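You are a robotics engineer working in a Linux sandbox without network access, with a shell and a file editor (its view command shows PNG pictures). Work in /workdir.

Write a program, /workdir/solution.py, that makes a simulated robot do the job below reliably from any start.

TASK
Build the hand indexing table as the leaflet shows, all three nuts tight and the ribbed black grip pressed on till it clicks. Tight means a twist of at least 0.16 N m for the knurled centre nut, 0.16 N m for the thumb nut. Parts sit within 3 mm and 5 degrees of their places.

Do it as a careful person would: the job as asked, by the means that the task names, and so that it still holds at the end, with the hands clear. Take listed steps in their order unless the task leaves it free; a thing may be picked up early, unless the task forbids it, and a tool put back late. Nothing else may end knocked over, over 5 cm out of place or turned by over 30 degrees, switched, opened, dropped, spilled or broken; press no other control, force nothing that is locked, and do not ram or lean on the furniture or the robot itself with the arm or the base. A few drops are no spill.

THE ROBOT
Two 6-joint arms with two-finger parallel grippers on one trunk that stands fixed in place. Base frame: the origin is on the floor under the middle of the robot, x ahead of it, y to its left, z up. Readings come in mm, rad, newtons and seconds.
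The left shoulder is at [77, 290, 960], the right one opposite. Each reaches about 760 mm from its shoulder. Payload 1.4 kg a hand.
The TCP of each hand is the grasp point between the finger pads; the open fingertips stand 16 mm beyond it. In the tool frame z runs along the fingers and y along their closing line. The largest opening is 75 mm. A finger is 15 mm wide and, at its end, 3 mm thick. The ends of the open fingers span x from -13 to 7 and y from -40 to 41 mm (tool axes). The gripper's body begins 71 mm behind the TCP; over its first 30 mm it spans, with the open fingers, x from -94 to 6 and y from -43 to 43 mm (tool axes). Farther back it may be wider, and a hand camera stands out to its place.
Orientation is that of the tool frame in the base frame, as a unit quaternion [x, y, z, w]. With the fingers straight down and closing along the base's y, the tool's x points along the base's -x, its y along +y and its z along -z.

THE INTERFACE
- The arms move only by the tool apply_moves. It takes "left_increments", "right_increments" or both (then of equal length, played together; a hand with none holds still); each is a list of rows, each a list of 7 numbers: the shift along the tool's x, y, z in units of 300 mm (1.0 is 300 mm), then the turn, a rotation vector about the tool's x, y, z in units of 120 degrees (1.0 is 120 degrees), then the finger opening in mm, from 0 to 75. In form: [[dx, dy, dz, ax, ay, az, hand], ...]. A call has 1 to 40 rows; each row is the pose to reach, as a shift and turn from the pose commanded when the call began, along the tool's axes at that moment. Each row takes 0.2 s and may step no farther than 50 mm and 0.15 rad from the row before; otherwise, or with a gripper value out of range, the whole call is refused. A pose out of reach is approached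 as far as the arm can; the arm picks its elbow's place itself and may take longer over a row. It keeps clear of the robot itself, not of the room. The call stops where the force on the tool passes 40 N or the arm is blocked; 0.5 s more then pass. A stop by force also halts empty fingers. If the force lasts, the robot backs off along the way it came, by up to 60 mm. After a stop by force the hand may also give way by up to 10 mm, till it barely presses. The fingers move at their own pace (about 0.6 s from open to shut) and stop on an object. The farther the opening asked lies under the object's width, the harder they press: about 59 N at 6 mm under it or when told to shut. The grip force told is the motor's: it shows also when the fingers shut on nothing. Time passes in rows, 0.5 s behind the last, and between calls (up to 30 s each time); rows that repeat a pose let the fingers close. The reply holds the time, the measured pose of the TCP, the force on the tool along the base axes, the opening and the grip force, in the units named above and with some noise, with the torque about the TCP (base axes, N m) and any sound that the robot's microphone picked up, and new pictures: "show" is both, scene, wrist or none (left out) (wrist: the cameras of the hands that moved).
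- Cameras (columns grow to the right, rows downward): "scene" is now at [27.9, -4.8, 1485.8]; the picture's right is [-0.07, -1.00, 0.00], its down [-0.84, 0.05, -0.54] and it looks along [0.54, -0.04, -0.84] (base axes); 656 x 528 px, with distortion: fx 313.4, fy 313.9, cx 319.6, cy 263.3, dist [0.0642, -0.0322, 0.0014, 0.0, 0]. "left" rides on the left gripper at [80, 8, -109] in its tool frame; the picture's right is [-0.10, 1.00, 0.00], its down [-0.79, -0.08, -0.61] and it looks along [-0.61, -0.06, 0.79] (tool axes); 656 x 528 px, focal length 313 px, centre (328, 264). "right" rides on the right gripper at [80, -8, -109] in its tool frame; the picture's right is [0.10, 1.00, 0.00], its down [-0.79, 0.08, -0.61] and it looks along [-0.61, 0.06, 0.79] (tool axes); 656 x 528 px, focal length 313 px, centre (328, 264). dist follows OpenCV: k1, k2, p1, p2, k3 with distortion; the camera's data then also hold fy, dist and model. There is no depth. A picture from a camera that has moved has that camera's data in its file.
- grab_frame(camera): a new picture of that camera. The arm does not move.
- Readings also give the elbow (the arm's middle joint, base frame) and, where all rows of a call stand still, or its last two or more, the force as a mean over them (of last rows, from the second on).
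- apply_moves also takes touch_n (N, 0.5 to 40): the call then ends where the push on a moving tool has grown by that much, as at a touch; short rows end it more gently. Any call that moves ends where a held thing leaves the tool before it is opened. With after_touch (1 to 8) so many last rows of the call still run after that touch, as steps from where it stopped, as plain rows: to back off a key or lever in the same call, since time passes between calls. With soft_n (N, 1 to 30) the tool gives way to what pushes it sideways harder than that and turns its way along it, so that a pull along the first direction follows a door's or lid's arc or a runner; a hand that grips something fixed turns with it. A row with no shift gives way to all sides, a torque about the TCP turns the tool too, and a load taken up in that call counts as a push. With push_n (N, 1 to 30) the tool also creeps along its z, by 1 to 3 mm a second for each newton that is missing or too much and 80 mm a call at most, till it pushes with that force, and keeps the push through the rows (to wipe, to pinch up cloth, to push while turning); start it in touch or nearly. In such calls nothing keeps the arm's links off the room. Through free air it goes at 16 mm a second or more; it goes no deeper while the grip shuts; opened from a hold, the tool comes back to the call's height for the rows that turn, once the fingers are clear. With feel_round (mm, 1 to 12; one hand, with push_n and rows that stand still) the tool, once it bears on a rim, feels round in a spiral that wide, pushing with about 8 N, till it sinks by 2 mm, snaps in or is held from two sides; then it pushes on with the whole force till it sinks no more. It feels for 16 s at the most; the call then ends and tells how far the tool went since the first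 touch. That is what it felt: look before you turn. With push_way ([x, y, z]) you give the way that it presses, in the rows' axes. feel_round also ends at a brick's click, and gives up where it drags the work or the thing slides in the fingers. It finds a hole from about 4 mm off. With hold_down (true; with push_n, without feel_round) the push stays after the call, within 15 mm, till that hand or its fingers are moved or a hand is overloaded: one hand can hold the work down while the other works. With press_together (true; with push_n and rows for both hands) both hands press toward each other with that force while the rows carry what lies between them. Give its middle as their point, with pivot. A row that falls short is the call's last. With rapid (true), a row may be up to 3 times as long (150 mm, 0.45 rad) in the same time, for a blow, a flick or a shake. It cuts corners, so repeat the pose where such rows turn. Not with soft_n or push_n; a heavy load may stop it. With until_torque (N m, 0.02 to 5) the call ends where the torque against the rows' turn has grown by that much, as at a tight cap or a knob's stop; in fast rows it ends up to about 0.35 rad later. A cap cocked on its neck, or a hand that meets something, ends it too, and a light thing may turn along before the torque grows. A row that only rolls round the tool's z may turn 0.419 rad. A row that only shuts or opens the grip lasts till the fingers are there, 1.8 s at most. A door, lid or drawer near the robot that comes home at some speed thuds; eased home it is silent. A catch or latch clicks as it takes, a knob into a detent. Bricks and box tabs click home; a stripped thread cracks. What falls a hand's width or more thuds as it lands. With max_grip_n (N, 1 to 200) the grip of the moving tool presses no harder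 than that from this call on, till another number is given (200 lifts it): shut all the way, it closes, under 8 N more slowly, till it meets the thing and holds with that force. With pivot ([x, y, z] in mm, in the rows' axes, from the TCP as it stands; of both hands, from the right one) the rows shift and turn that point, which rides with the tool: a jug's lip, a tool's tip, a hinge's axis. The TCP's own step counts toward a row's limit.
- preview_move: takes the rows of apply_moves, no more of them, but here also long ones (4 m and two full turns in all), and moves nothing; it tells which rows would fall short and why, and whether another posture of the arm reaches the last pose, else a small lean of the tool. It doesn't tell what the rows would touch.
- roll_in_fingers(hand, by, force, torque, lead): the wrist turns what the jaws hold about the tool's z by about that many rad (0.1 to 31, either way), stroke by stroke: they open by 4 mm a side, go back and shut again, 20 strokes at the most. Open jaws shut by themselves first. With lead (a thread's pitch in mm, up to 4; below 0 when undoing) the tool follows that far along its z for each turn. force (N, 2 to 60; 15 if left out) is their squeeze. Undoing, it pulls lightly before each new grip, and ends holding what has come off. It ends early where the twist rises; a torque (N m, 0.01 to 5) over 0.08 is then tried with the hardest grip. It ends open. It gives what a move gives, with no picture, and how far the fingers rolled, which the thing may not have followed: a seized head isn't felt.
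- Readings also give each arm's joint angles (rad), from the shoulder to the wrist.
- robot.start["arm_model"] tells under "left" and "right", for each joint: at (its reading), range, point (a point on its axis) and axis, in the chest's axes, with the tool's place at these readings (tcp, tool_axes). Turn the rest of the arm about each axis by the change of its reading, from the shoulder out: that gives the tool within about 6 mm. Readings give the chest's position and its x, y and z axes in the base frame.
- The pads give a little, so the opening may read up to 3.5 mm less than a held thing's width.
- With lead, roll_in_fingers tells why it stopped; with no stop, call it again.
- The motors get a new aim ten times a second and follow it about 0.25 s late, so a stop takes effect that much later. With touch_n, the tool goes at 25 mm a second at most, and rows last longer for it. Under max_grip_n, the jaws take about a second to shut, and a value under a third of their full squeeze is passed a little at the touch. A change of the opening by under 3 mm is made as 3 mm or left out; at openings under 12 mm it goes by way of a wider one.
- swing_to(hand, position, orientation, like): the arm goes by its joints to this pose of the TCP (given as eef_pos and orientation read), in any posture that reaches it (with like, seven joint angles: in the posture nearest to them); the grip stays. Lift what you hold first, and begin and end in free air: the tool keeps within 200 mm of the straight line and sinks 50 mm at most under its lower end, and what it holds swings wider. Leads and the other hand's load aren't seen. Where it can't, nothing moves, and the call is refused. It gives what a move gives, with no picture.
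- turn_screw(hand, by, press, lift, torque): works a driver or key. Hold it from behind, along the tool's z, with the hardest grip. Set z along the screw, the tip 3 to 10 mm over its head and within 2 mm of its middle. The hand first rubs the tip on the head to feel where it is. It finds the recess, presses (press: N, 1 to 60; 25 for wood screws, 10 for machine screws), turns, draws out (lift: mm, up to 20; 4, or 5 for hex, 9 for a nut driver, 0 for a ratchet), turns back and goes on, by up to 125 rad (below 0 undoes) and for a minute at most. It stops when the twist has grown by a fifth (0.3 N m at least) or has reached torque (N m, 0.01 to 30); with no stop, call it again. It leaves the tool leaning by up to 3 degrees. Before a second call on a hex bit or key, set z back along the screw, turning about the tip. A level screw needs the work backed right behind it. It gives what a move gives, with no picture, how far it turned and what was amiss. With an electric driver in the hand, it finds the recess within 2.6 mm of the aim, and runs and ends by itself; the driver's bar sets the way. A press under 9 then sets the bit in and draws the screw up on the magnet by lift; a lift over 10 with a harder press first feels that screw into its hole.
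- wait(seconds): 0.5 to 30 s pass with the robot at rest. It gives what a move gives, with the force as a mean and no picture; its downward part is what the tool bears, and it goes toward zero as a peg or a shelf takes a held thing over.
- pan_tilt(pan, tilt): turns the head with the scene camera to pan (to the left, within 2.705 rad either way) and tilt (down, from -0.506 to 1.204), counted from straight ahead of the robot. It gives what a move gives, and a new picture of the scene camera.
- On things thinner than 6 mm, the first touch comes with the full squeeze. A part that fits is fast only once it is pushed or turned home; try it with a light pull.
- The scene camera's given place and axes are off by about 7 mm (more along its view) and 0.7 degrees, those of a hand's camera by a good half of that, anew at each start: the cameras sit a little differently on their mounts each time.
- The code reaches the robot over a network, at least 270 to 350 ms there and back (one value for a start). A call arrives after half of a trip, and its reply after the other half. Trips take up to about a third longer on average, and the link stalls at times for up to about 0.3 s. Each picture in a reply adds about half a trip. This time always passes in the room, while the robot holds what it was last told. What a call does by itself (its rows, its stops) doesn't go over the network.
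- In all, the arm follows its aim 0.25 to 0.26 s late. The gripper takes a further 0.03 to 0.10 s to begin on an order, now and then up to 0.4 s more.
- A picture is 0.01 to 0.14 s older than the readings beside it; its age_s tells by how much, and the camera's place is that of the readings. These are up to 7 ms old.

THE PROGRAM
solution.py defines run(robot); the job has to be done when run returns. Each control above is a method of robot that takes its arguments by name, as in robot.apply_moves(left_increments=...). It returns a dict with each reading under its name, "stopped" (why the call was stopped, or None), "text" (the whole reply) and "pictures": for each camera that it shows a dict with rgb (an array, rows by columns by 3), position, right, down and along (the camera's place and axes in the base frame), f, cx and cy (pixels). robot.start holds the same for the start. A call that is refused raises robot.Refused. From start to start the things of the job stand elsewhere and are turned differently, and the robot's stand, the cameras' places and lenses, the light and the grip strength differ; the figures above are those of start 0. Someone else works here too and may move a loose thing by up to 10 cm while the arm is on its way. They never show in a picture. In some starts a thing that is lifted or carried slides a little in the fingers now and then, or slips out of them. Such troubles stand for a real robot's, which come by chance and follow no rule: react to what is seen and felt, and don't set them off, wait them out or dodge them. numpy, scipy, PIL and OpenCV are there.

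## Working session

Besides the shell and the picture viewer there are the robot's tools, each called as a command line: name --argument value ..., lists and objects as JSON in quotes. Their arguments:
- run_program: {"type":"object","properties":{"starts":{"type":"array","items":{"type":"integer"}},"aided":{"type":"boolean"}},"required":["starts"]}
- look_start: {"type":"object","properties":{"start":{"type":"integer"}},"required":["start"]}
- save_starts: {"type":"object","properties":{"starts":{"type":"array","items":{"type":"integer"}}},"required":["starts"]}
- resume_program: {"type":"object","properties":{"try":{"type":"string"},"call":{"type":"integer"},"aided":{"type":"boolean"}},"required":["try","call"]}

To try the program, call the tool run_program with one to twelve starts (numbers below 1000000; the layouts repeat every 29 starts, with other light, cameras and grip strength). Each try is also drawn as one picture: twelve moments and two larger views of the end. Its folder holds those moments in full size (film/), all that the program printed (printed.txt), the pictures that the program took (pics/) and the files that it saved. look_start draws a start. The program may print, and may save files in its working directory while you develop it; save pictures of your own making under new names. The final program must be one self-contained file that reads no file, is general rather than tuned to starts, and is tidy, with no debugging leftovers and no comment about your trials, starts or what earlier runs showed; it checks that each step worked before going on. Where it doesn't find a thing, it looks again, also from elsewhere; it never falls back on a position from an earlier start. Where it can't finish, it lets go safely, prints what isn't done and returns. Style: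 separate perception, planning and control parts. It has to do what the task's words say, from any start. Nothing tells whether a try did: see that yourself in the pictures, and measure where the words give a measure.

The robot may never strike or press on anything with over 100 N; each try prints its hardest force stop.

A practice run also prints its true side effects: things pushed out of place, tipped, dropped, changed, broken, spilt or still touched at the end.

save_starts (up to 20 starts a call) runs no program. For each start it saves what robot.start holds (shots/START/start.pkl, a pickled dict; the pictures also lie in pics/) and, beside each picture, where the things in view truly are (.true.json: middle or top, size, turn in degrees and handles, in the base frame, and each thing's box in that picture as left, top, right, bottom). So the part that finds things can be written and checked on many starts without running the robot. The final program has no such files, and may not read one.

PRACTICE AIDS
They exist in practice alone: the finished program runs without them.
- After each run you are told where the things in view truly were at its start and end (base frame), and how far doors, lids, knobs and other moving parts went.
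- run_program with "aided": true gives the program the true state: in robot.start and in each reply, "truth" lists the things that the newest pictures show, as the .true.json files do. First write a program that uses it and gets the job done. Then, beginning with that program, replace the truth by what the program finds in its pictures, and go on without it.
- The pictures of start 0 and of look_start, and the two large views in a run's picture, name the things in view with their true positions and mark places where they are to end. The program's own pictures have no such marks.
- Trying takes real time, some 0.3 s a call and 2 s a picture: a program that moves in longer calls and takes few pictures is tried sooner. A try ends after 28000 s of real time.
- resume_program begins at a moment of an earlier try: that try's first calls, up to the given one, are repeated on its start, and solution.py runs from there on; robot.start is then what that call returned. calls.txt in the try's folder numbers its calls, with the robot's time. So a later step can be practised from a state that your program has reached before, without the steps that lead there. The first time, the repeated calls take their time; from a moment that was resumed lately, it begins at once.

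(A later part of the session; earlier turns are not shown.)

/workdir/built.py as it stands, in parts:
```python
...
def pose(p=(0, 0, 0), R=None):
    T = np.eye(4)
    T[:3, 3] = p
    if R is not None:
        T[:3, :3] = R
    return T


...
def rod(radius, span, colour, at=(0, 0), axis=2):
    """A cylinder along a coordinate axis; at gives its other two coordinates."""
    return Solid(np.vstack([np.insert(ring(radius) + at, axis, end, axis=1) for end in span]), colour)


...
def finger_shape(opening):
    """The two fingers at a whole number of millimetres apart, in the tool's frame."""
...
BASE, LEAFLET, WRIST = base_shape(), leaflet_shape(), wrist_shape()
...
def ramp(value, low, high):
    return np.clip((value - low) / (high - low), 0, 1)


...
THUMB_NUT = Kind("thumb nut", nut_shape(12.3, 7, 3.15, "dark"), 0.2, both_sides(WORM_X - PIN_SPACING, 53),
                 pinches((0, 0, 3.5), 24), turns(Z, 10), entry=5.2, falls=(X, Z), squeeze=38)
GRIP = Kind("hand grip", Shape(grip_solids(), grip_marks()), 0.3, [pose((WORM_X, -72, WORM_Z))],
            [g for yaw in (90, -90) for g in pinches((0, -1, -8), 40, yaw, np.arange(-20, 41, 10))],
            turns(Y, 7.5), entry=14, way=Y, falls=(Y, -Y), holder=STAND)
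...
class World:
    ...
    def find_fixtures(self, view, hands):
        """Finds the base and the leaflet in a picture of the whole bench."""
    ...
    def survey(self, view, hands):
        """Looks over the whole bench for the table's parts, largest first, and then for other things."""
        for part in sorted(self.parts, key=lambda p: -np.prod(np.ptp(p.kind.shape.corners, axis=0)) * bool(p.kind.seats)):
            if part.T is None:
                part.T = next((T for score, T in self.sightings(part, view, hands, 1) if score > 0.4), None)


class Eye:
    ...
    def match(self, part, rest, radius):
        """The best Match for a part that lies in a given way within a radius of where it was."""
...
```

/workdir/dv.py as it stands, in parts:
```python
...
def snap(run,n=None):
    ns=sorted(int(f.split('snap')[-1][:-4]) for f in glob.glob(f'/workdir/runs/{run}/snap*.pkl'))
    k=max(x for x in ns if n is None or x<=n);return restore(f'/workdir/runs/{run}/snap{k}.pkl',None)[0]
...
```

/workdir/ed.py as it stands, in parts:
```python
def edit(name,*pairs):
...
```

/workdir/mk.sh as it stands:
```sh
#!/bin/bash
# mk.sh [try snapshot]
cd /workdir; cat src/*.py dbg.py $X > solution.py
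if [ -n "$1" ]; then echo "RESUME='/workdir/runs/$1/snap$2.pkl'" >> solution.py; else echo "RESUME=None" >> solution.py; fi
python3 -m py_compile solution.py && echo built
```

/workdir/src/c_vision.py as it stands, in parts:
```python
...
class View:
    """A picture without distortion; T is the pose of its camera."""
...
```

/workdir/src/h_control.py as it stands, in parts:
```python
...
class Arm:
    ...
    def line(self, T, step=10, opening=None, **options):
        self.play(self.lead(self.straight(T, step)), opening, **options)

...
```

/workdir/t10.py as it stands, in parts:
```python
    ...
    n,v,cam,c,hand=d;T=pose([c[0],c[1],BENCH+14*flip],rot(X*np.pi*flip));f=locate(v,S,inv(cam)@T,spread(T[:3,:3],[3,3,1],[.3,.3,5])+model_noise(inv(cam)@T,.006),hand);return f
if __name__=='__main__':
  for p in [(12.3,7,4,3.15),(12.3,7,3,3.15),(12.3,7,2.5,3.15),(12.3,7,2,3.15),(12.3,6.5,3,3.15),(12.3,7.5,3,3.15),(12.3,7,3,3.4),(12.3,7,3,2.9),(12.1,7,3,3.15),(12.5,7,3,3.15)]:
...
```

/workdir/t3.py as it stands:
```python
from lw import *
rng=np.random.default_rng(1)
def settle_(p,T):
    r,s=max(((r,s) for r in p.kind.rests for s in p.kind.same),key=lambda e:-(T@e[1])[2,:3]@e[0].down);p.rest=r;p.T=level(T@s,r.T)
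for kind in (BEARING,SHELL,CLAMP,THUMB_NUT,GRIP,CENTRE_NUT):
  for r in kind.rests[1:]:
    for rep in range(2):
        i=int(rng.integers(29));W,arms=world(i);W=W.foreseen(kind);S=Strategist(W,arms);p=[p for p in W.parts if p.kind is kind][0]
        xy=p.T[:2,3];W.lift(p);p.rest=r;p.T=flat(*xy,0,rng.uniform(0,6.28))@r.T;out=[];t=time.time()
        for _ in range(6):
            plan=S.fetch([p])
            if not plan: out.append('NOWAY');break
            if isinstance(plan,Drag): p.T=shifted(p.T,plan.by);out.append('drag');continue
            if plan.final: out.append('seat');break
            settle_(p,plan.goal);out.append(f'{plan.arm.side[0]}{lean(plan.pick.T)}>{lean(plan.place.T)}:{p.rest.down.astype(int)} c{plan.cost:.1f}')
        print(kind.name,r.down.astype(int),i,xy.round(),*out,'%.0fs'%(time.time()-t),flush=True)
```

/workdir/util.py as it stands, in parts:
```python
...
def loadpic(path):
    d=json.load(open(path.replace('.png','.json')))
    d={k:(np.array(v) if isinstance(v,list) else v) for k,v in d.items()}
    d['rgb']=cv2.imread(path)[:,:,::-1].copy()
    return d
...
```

View /workdir/m.png

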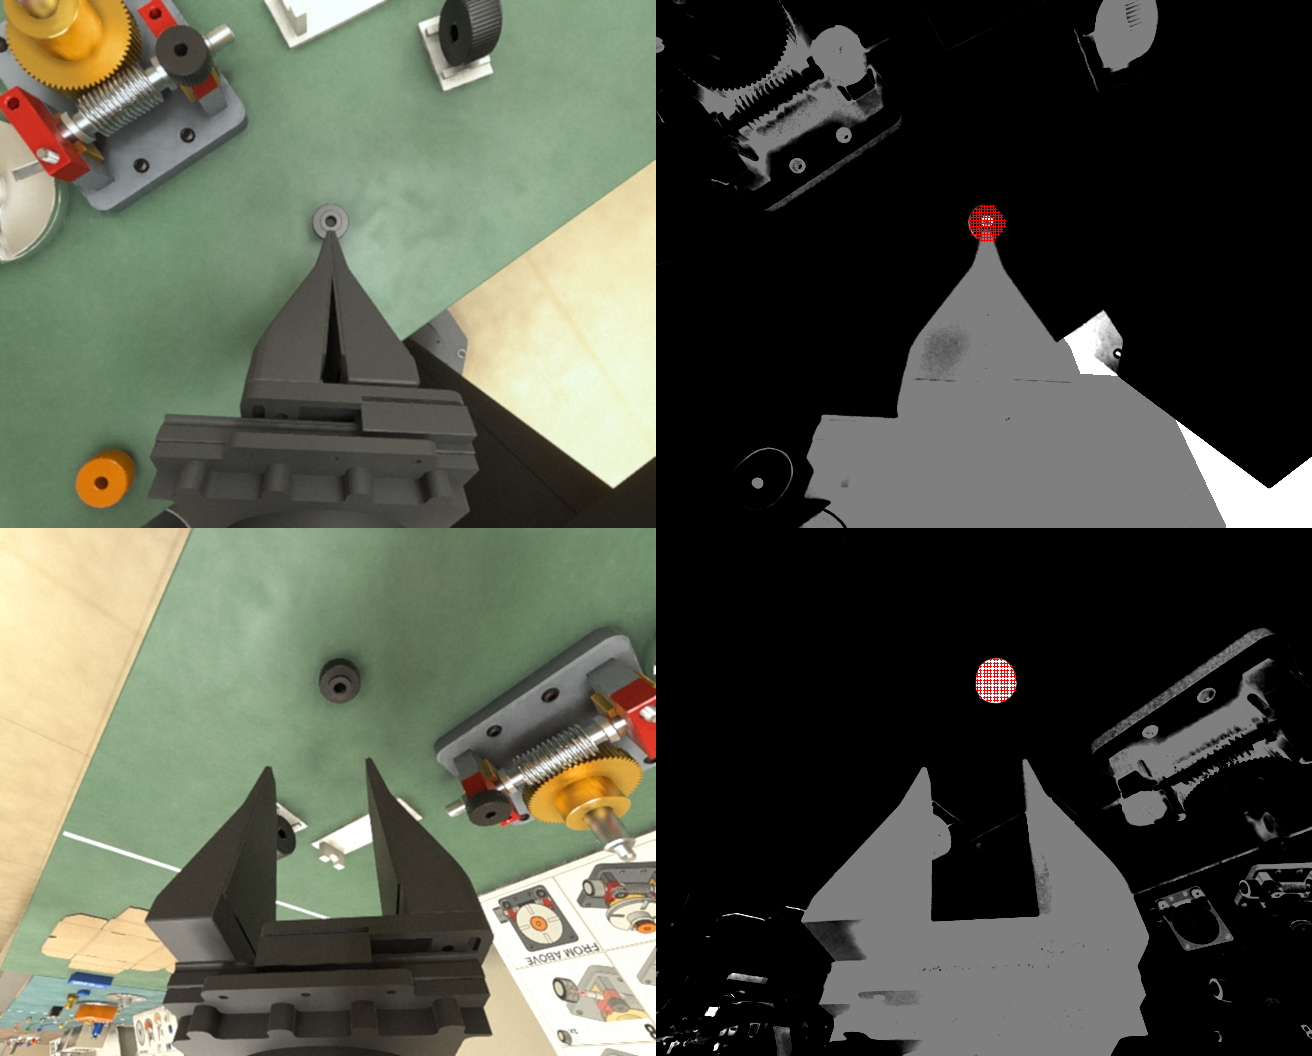

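```bash
cd /workdir && export OMP_NUM_THREADS=1 OPENBLAS_NUM_THREADS=1; cp -r src src_bak_1245; cat ed.py; cat > e1.py <<'E'
from ed import edit
edit('b','''rod(radius, (4, 14), colour), rod(collar, (0, 4), colour)''','''rod(radius, (3.4, 14), colour), rod(collar, (0, 3.4), colour)''')
edit('c','''        dark = np.maximum(neutral * ramp(-brightness, 0.1, 0.35), black)
''','''        dark = np.maximum(neutral * (0.45 + 0.55 * ramp(-brightness, 0.1, 0.35)), black)  # black may glare grey
''')
edit('f','''    handled: bool = False  # whether it may have fallen over
''','''    evidence: Counter = None  # for each way in which it may lie since a hand touched it
''',
'''    @property
    def shape(self):
        return self.kind.nested''','''    def touch(self):
        self.evidence = Counter()

    def likeliest(self, matches):
        """Of some matches that one whose way of lying has explained most edges in the last looks."""
        if self.evidence is None:
            return matches[0]
        edges = {m.rest: m.quality * (1 - 0.15 / m.fit.support) * m.fit.count for m in matches}
        self.evidence = Counter({rest: 0.7 * self.evidence[rest] + edges.get(rest, 0) / max(edges.values())
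                                 for rest in self.kind.rests})
        return max(matches, key=lambda match: self.evidence[match.rest])

    @property
    def shape(self):
        return self.kind.nested''',
'''        part.T, part.in_holder, part.handled = None, False, True
''','''        part.T, part.in_holder = None, False
        part.touch()
''',
'''tells whether it did. Of the ways in which it may lie,
        that one counts which explains most edges."""''','''tells whether it did."""''',
'''        rests = part.kind.rests if part.handled and not part.in_holder else [part.rest]
''','''        rests = [part.rest] if part.evidence is None or part.in_holder else part.kind.rests
''',
'''        match = max(matches, key=lambda m: m.quality * (m.fit.support - 0.25) * m.fit.count)
''','''        match = matches[0] if len(rests) == 1 else part.likeliest(matches)
''',
'''        if self.evidence is None:
            return matches[0]
''','')
edit('i','''            part.dragged, part.handled = part.dragged + length, True
''','''            part.dragged += length
            part.touch()
''',
'''        arm.line(target, 6)
        for _ in range(2):
''','''        part.touch()
        arm.line(target, 6)
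        for _ in range(2):
''')
edit('f','''        part.T, part.in_holder = None, False
        part.touch()
''','''        part.T, part.in_holder = None, False
''')
E
python3 e1.py; grep -n handled src/*.py x_*.py sim.py t3.py; cat src/h_control.py; ls runs | tail -20
```

```text
def edit(name,*pairs):
    import glob
    p=glob.glob(f'/workdir/src/{name}*.py')[0];s=open(p).read()
    for a,b in zip(pairs[::2],pairs[1::2]):
        if isinstance(a,tuple):
            i=s.index(a[0]);j=s.index(a[1],i) if a[1] else len(s);s=s[:i]+b+s[j:]
        else:
            assert s.count(a)==1,(s.count(a),a);s=s.replace(a,b)
    open(p,'w').write(s)


# ======================================================================================
# Control I: moving one arm. Its joints are soft and stick, so rows lead the way they go.
# ======================================================================================

ROW_UNITS = np.r_[np.full(3, 300.0), np.full(3, 120 * DEG)]
STIFFNESS = np.array([75.0, 80, 80, 10, 10, 10])  # N m for each rad that a joint is off its aim
FRICTION = np.array([0.13, 0.42, 0.38, 0.24, 0.22, 0.25]) * DEG  # how far each joint trails its aim
DITHER = np.array([0.3, 1.0, 1.0, 0.6, 0.5, 0.7]) * DEG


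class Trouble(Exception):
    """A step didn't go as planned; the message says what was seen or felt."""


class Stopped(Trouble):
    """The robot ended a move before its last row."""


class Miss(Trouble):
    """A part that is still in the hand didn't go home."""


@dataclass
class Load:
    part: Part
    width: float
    T: np.ndarray  # the part's pose in the tool's frame
    gripped: np.ndarray  # the same, when it last slid
    first: np.ndarray  # the same, when the fingers closed
    lay: np.ndarray  # its orientation in the room at that time

    @property
    def body(self):
        return self.part.kind.shape, self.T


class Arm:
    def __init__(self, robot, side):
        start = robot.start
        self.robot, self.side, self.load = robot, side, None
        self.over = None  # the tool pose that the hand hovers for
        self.exit = None  # while the hand is close among things: a Stance whose pose is in free air
        self.chain = Chain(start["arm_model"][side], pose(start["chest position"], np.transpose(start["chest axes"])))
        self.read(start)
        self.model = Calibration(self.chain, inv(self.chain.forward(self.q)) @ View(start["pictures"][side]).T)
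        self.aim, self.opening = self.q, min(75.0, self.width)

    def read(self, reply):
        self.reply = reply
        turn = Rotation.from_quat(reply[f"{self.side}_orientation"]).as_matrix()
        self.q = self.chain.inverse(pose(reply[f"{self.side}_eef_pos"], turn), reached=True)
        self.width = reply[f"{self.side}_gripper_width"]

    @property
    def T(self):
        return self.model.tool(self.q)

    def bodies(self):
        return [(finger_shape(round(self.width)), self.T), (WRIST, self.T)]

    @property
    def twist(self):
        """The torque about the vertical with which the hand turns something clockwise."""
        return self.reply[f"{self.side}_wrist_torque"][2]

    @property
    def point(self):
        """Where forces act, in the tool's frame: at the middle of the load."""
        return carry(self.load.T, self.load.part.kind.shape.middle) if self.load else 0 * Z

    def give(self, q, push=0 * Z):
        """How far beyond q the joints must aim to bear the load and to push with a force."""
        weight = self.load.part.kind.weight if self.load else 0
        return self.chain.torques(q, self.point, push + weight * Z) / STIFFNESS

    def play(self, path, opening=None, push=0 * Z, **options):
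        """Runs rows of joints; opening and push are one value or one for each row."""
        if not np.isfinite(path).all():
            raise Trouble(f"the {self.side} arm doesn't reach that far")
        aims, openings = [self.aim], [self.opening]
        for q, width in zip(np.clip(path + self.give(path, push), *self.chain.limits.T),
                            np.broadcast_to(self.opening if opening is None else opening, len(path))):
            count = 1 + int(max(np.divide(apart(*self.chain.forward(np.array([aims[-1], q]))), (45, 0.145))))
            aims += list(np.linspace(aims[-1], q, count + 1)[1:])
            openings += [width] * count
        for first in range(1, len(aims), 40):
            chunk = slice(first, first + 40)
            start = inv(self.chain.forward(self.aim))
            rows = [[*(to_twist(start @ T) / ROW_UNITS).tolist(), float(width)]
                    for T, width in zip(self.chain.forward(np.array(aims[chunk])), openings[chunk])]
            try:
                self.read(self.robot.apply_moves(**{f"{self.side}_increments": rows}, **options))
            except self.robot.Refused as refusal:
                raise Trouble(f"a move of the {self.side} arm was refused: {refusal}") from refusal
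            self.aim, self.opening = aims[chunk][-1], openings[chunk][-1]
            short = [key for key in self.reply if key.startswith(f"{self.side} hand")]
            if self.reply["stopped"] or short:
                self.trust_readings()
                raise Stopped(f"the {self.side} arm stopped: {self.reply['stopped'] or short[0]}")

    def lead(self, path):
        """The rows that make the joints follow a path in spite of their friction."""
        path = np.vstack([self.q, path])
        stuck, rows = np.zeros(6), []
        for before, q in zip(path, path[1:]):
            stuck = np.clip(stuck + 3 * (q - before), -FRICTION, FRICTION)
            rows.append(q + stuck)
        return np.array(rows)

    def glide(self, waypoints, opening=None, step=32):
        """Goes through joint waypoints, easing in and out."""
        points = np.vstack([self.q] + list(waypoints))
        lengths = np.r_[0, np.cumsum((np.abs(np.diff(points, axis=0)) * JOINT_LEVERS).max(1) + 1e-6)]
        fine = np.array([np.interp(np.linspace(0, lengths[-1], 60), lengths, joint) for joint in points.T]).T
        tools = self.chain.forward(fine)
        steps = [max(d / step, a / 0.1) for d, a in (apart(A, B) for A, B in zip(tools, tools[1:]))]
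        effort = np.r_[0, np.cumsum(steps) + 1e-9 * np.arange(1, 60)]
        count = int(effort[-1]) + 3
        speed = np.minimum(1, np.minimum(np.arange(count) + 0.5, count - 0.5 - np.arange(count)) / 2)
        marks = np.cumsum(speed) / speed.sum() * effort[-1]
        self.play(self.lead(np.array([np.interp(marks, effort, joint) for joint in fine.T]).T), opening)

    def straight(self, T, step):
        """Joints along the straight line from here to a tool pose."""
        here = self.T
        turn, count = rotvec(here[:3, :3].T @ T[:3, :3]), int(np.ceil(max(np.divide(apart(here, T), (step, 0.05)))))
        shares = np.linspace(0, 1, max(count, 1) + 1)[1:]
        return self.model.joints(np.array([pose((1 - s) * here[:3, 3] + s * T[:3, 3], here[:3, :3] @ rot(turn * s))
                                           for s in shares]))

    def line(self, T, step=10, opening=None, **options):
        self.play(self.lead(self.straight(T, step)), opening, **options)

    def settle(self, T, opening=None):
        """Goes to a near pose and shakes the friction out; what is left is the command's own error."""
        q = self.model.joints(T)
        swings = np.repeat([1, -0.8, 0.62, -0.46, 0.32, -0.2, 0], 2)[:-1]
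        self.play(np.vstack([self.straight(T, 12), q + swings[:, None] * DITHER]), opening)
        if apart(self.T, T)[0] > 12:
            raise Stopped(f"the {self.side} hand is held off its way")
        self.trust_readings()

    def trust_readings(self):
        """Takes the place where the free arm has come to rest for the one that it was told."""
        self.aim = self.q + self.give(self.q)

    def wiggle(self, T, way, level):
        """Presses the load along a way while it circles and rocks about a pose, the more the higher the level."""
        count = np.arange(26)
        swell = np.minimum(1, np.minimum(count + 1, 25 - count) / 5)[:, None]
        u = unit(np.cross(way, X))
        circle, rock = (swell * (np.outer(np.cos(a), u) + np.outer(np.sin(a), np.cross(way, u)))
                        for a in (count * 2 * np.pi / 7, count * 2 * np.pi / -11))
        rock = 0.5 * rock + np.outer(np.sin(count * 2 * np.pi / 9), way) * swell
        centre = carry(T, self.point)
        tools = [pose(centre + 1.3 * level * c, rot(r * (0.6 + 0.5 * level) * DEG)) @ pose(-centre) @ T
                 for c, r in zip(circle, rock)]
        self.play(self.lead(self.model.joints(np.array(tools))), push=(1.5 + 0.8 * level) * way)

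    def slide(self, T, push):
        """Draws the load to a pose while it pushes with a force."""
        path = np.linspace(self.q, self.model.joints(T), 4)[[0, 1, 2, 3, 3]]
        self.play(self.lead(path), push=push)

    def fingers(self, opening, **options):
        """Moves the fingers while the arm stays where it is and pushes on nothing."""
        self.play(np.array([self.q] * 4), opening, **options)

    def view(self):
        view = View(self.robot.grab_frame(camera=self.side)["pictures"][self.side])
        self.q = self.chain.inverse(view.T @ inv(self.model.nominal_mount), reached=True)
        return view
028_start26
028_start27
028_start28
029_start12
030_start62
030_start64
030_start66
030_start70
030_start78
031_start62
031_start78
032_start62
032_start78
033_start29
033_start31
033_start33
033_start35
033_start37
033_start62
034_start35
```

```bash
cd /workdir && export OMP_NUM_THREADS=1 OPENBLAS_NUM_THREADS=1; nproc; cat > t18.py <<'E'
from dv import *
from multiprocessing import Pool
def one(run):
    try:
        ns=sorted(int(f.split('snap')[-1][:-4]) for f in glob.glob(f'/workdir/runs/{run}/snap*.pkl'))
        fs=sorted(glob.glob(f'/workdir/runs/{run}/pics/*scene.png'))
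        if len(fs)<2 or not ns or ns[0]>60: return run,'skip'
        v=View(util.loadpic(fs[1]));W=World()
        import pickle
        hands=[]
        for s in (1,-1):
            T=pose([77+200,1.45*290*s,1000],np.diag([-1.0,1,-1]));hands+=[(finger_shape(75),T),(WRIST,T)]
        t=time.time()
        if not W.find_fixtures(v,hands): return run,'nofix'
        W.survey(v,hands)
        return run,'%.0fs'%(time.time()-t),[(p.kind.name[:7],None if p.T is None else p.T[:2,3].round(0).tolist()) for p in W.parts if p.kind in (THUMB_NUT,GRIP) or p.T is None]
    except Exception as e: return run,repr(e)
if __name__=='__main__':
    runs=[r for r in sorted(os.listdir('runs')) if r[:3] in ('026','027','028','030','033')]
    for r in Pool(4).map(one,runs): print(r)
E
python3 t18.py > a.txt; cp src/c_vision.py /tmp/c_new.py; cp src_bak_1245/c_vision.py src/; python3 t18.py > b.txt; cp /tmp/c_new.py src/c_vision.py; diff <(sed "s/'[0-9]*s'//" a.txt) <(sed "s/'[0-9]*s'//" b.txt); head -30 a.txt | cut -c1-170
```

```text
1
Still running in the background as job /tmp/bash_jobs.1000/18c2fb728ce2 (pid 8747).
```

```bash
cd /workdir && cat a.txt | cut -c1-170; ls -la /tmp/c_new.py; ps aux | grep t18 | head
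```

```text
('026_start30', '37s', [('thumb n', [300.0, -381.0]), ('thumb n', [507.0, -61.0]), ('hand gr', [399.0, -343.0])])
('026_start32', '44s', [('thumb n', [254.0, 48.0]), ('thumb n', [546.0, -103.0]), ('hand gr', [467.0, -97.0])])
('026_start34', '43s', [('thumb n', [367.0, 9.0]), ('thumb n', [279.0, -209.0]), ('hand gr', [427.0, -69.0])])
('026_start36', '41s', [('thumb n', [381.0, -12.0]), ('thumb n', [360.0, -142.0]), ('hand gr', [484.0, -263.0])])
('026_start39', '46s', [('thumb n', [483.0, -89.0]), ('thumb n', [381.0, -114.0]), ('hand gr', [547.0, -234.0])])
('026_start40', '40s', [('thumb n', [444.0, 23.0]), ('thumb n', [437.0, -283.0]), ('hand gr', [416.0, -120.0])])
('026_start42', '44s', [('thumb n', [349.0, 142.0]), ('thumb n', [314.0, 90.0]), ('hand gr', [330.0, -206.0])])
('026_start44', '44s', [('thumb n', [612.0, -269.0]), ('thumb n', [286.0, 58.0]), ('hand gr', [296.0, -171.0])])
('027_start12', '43s', [('thumb n', [430.0, 177.0]), ('thumb n', [514.0, 76.0]), ('hand gr', [444.0, 6.0])])
('027_start16', '47s', [('thumb n', [402.0, 58.0]), ('thumb n', [346.0, -37.0]), ('hand gr', [404.0, -206.0])])
('027_start18', '46s', [('thumb n', [532.0, -37.0]), ('thumb n', [296.0, -93.0]), ('hand gr', [456.0, -280.0])])
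('027_start19', '36s', [('thumb n', [461.0, -65.0]), ('thumb n', [275.0, -54.0]), ('hand gr', [421.0, -240.0])])
('027_start20', '37s', [('thumb n', [591.0, -149.0]), ('thumb n', [412.0, -167.0]), ('hand gr', [536.0, -234.0])])
('027_start4', '48s', [('thumb n', [542.0, -142.0]), ('thumb n', [546.0, -230.0]), ('hand gr', [444.0, -189.0])])
('027_start6', '36s', [('thumb n', [444.0, 12.0]), ('thumb n', [384.0, -283.0]), ('hand gr', [433.0, -131.0])])
('027_start8', '38s', [('thumb n', [367.0, -307.0]), ('thumb n', [310.0, -100.0]), ('hand gr', [410.0, -223.0])])
('027_start9', '42s', [('thumb n', [339.0, -363.0]), ('thumb n', [342.0, 23.0]), ('hand gr', [439.0, -217.0])])
('028_start21', '41s', [('thumb n', [328.0, -111.0]), ('thumb n', [518.0, -240.0]), ('hand gr', [576.0, -177.0])])
('028_start22', '39s', [('thumb n', [447.0, -216.0]), ('thumb n', [374.0, -156.0]), ('hand gr', [610.0, -46.0])])
('028_start23', '42s', [('thumb n', [472.0, -247.0]), ('thumb n', [483.0, 146.0]), ('hand gr', [564.0, -297.0])])
('028_start24', '34s', [('thumb n', [300.0, -37.0]), ('thumb n', [325.0, -149.0]), ('hand gr', [393.0, -46.0])])
('028_start25', '42s', [('thumb n', [465.0, -142.0]), ('thumb n', [349.0, 170.0]), ('hand gr', [559.0, -154.0]), ('sample ', None)])
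('028_start26', '46s', [('thumb n', [426.0, 100.0]), ('thumb n', [317.0, -121.0]), ('hand gr', [387.0, -34.0])])
('028_start27', '38s', [('thumb n', [409.0, -16.0]), ('thumb n', [602.0, -290.0]), ('hand gr', [433.0, -291.0])])
('028_start28', '41s', [('thumb n', [447.0, -205.0]), ('thumb n', [363.0, -212.0]), ('hand gr', [547.0, -337.0])])
('030_start62', '34s', [('thumb n', [563.0, -132.0]), ('thumb n', [567.0, -219.0]), ('hand gr', [456.0, -183.0])])
('030_start64', '34s', [('thumb n', [447.0, -2.0]), ('thumb n', [398.0, -304.0]), ('hand gr', [444.0, -149.0])])
('030_start66', '44s', [('thumb n', [377.0, -300.0]), ('thumb n', [321.0, -103.0]), ('hand gr', [421.0, -223.0])])
('030_start70', '34s', [('thumb n', [521.0, 62.0]), ('thumb n', [433.0, 160.0]), ('hand gr', [450.0, -11.0])])
('030_start78', '36s', [('thumb n', [581.0, -153.0]), ('thumb n', [405.0, -174.0]), ('hand gr', [524.0, -234.0])])
('033_start29', '41s', [('thumb n', [377.0, -58.0]), ('thumb n', [426.0, 40.0]), ('hand gr', [404.0, -263.0])])
('033_start31', '32s', [('thumb n', [518.0, 181.0]), ('thumb n', [303.0, -100.0]), ('hand gr', [479.0, -183.0])])
('033_start33', '38s', [('thumb n', [549.0, -125.0]), ('thumb n', [553.0, -219.0]), ('hand gr', [450.0, -177.0])])
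('033_start35', '38s', [('thumb n', [440.0, -5.0]), ('thumb n', [384.0, -304.0]), ('hand gr', [433.0, -149.0])])
('033_start37', '38s', [('thumb n', [349.0, -290.0]), ('thumb n', [293.0, -89.0]), ('hand gr', [387.0, -206.0])])
('033_start62', '32s', [('thumb n', [567.0, -128.0]), ('thumb n', [563.0, -219.0]), ('hand gr', [456.0, -183.0])])
-rw-r--r-- 1 agent agent 14657 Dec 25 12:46 /tmp/c_new.py
agent     8796  0.0  0.0   4320  2672 ?        S    12:50   0:00 grep t18
```

```bash
cd /workdir && head -40 /tmp/bash_jobs.1000/18c2fb728ce2/stdout | cut -c1-170 | grep -v "^('0"; grep -n "glare" src/c_vision.py; ./mk.sh
```

```text
1
1c1
< ('026_start30', , [('thumb n', [300.0, -381.0]), ('thumb n', [507.0, -61.0]), ('hand gr', [399.0, -343.0])])
---
> ('026_start30', , [('thumb n', [507.0, -61.0]), ('thumb n', [296.0, -381.0]), ('hand gr', [399.0, -343.0])])
3,4c3,4
< ('026_start34', , [('thumb n', [367.0, 9.0]), ('thumb n', [279.0, -209.0]), ('hand gr', [427.0, -69.0])])
< ('026_start36', , [('thumb n', [381.0, -12.0]), ('thumb n', [360.0, -142.0]), ('hand gr', [484.0, -263.0])])
---
> ('026_start34', , [('thumb n', [367.0, 9.0]), ('thumb n', [279.0, -209.0]), ('hand gr', [433.0, -69.0])])
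> ('026_start36', , [('thumb n', [381.0, -12.0]), ('thumb n', [360.0, -142.0]), ('hand gr', [484.0, -269.0])])
10c10
< ('027_start16', , [('thumb n', [402.0, 58.0]), ('thumb n', [346.0, -37.0]), ('hand gr', [404.0, -206.0])])
---
> ('027_start16', , [('thumb n', [402.0, 58.0]), ('thumb n', [346.0, -37.0]), ('hand gr', [404.0, -211.0])])
14,15c14,15
< ('027_start4', , [('thumb n', [542.0, -142.0]), ('thumb n', [546.0, -230.0]), ('hand gr', [444.0, -189.0])])
< ('027_start6', , [('thumb n', [444.0, 12.0]), ('thumb n', [384.0, -283.0]), ('hand gr', [433.0, -131.0])])
---
> ('027_start4', , [('thumb n', [542.0, -142.0]), ('thumb n', [542.0, -226.0]), ('hand gr', [444.0, -189.0])])
> ('027_start6', , [('thumb n', [444.0, 12.0]), ('thumb n', [384.0, -279.0]), ('hand gr', [433.0, -131.0])])
21c21
< ('028_start24', , [('thumb n', [300.0, -37.0]), ('thumb n', [325.0, -149.0]), ('hand gr', [393.0, -46.0])])
---
> ('028_start24', , [('thumb n', [300.0, -37.0]), ('thumb n', [325.0, -149.0]), ('hand gr', [393.0, -40.0])])
25,26c25,26
< ('028_start28', , [('thumb n', [447.0, -205.0]), ('thumb n', [363.0, -212.0]), ('hand gr', [547.0, -337.0])])
< ('030_start62', , [('thumb n', [563.0, -132.0]), ('thumb n', [567.0, -219.0]), ('hand gr', [456.0, -183.0])])
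---
> ('028_start28', , [('thumb n', [447.0, -205.0]), ('thumb n', [363.0, -212.0]), ('hand gr', [553.0, -343.0])])
> ('030_start62', , [('thumb n', [563.0, -132.0]), ('thumb n', [563.0, -219.0]), ('hand gr', [456.0, -183.0])])
33c33
< ('033_start33', , [('thumb n', [549.0, -125.0]), ('thumb n', [553.0, -219.0]), ('hand gr', [450.0, -177.0])])
---
> ('033_start33', , [('thumb n', [549.0, -125.0]), ('thumb n', [549.0, -212.0]), ('hand gr', [450.0, -177.0])])
36c36
< ('033_start62', , [('thumb n', [567.0, -128.0]), ('thumb n', [563.0, -219.0]), ('hand gr', [456.0, -183.0])])
---
> ('033_start62', , [('thumb n', [567.0, -128.0]), ('thumb n', [563.0, -219.0]), ('hand gr', [461.0, -183.0])])
67:        dark = np.maximum(neutral * (0.45 + 0.55 * ramp(-brightness, 0.1, 0.35)), black)  # black may glare grey
built
```

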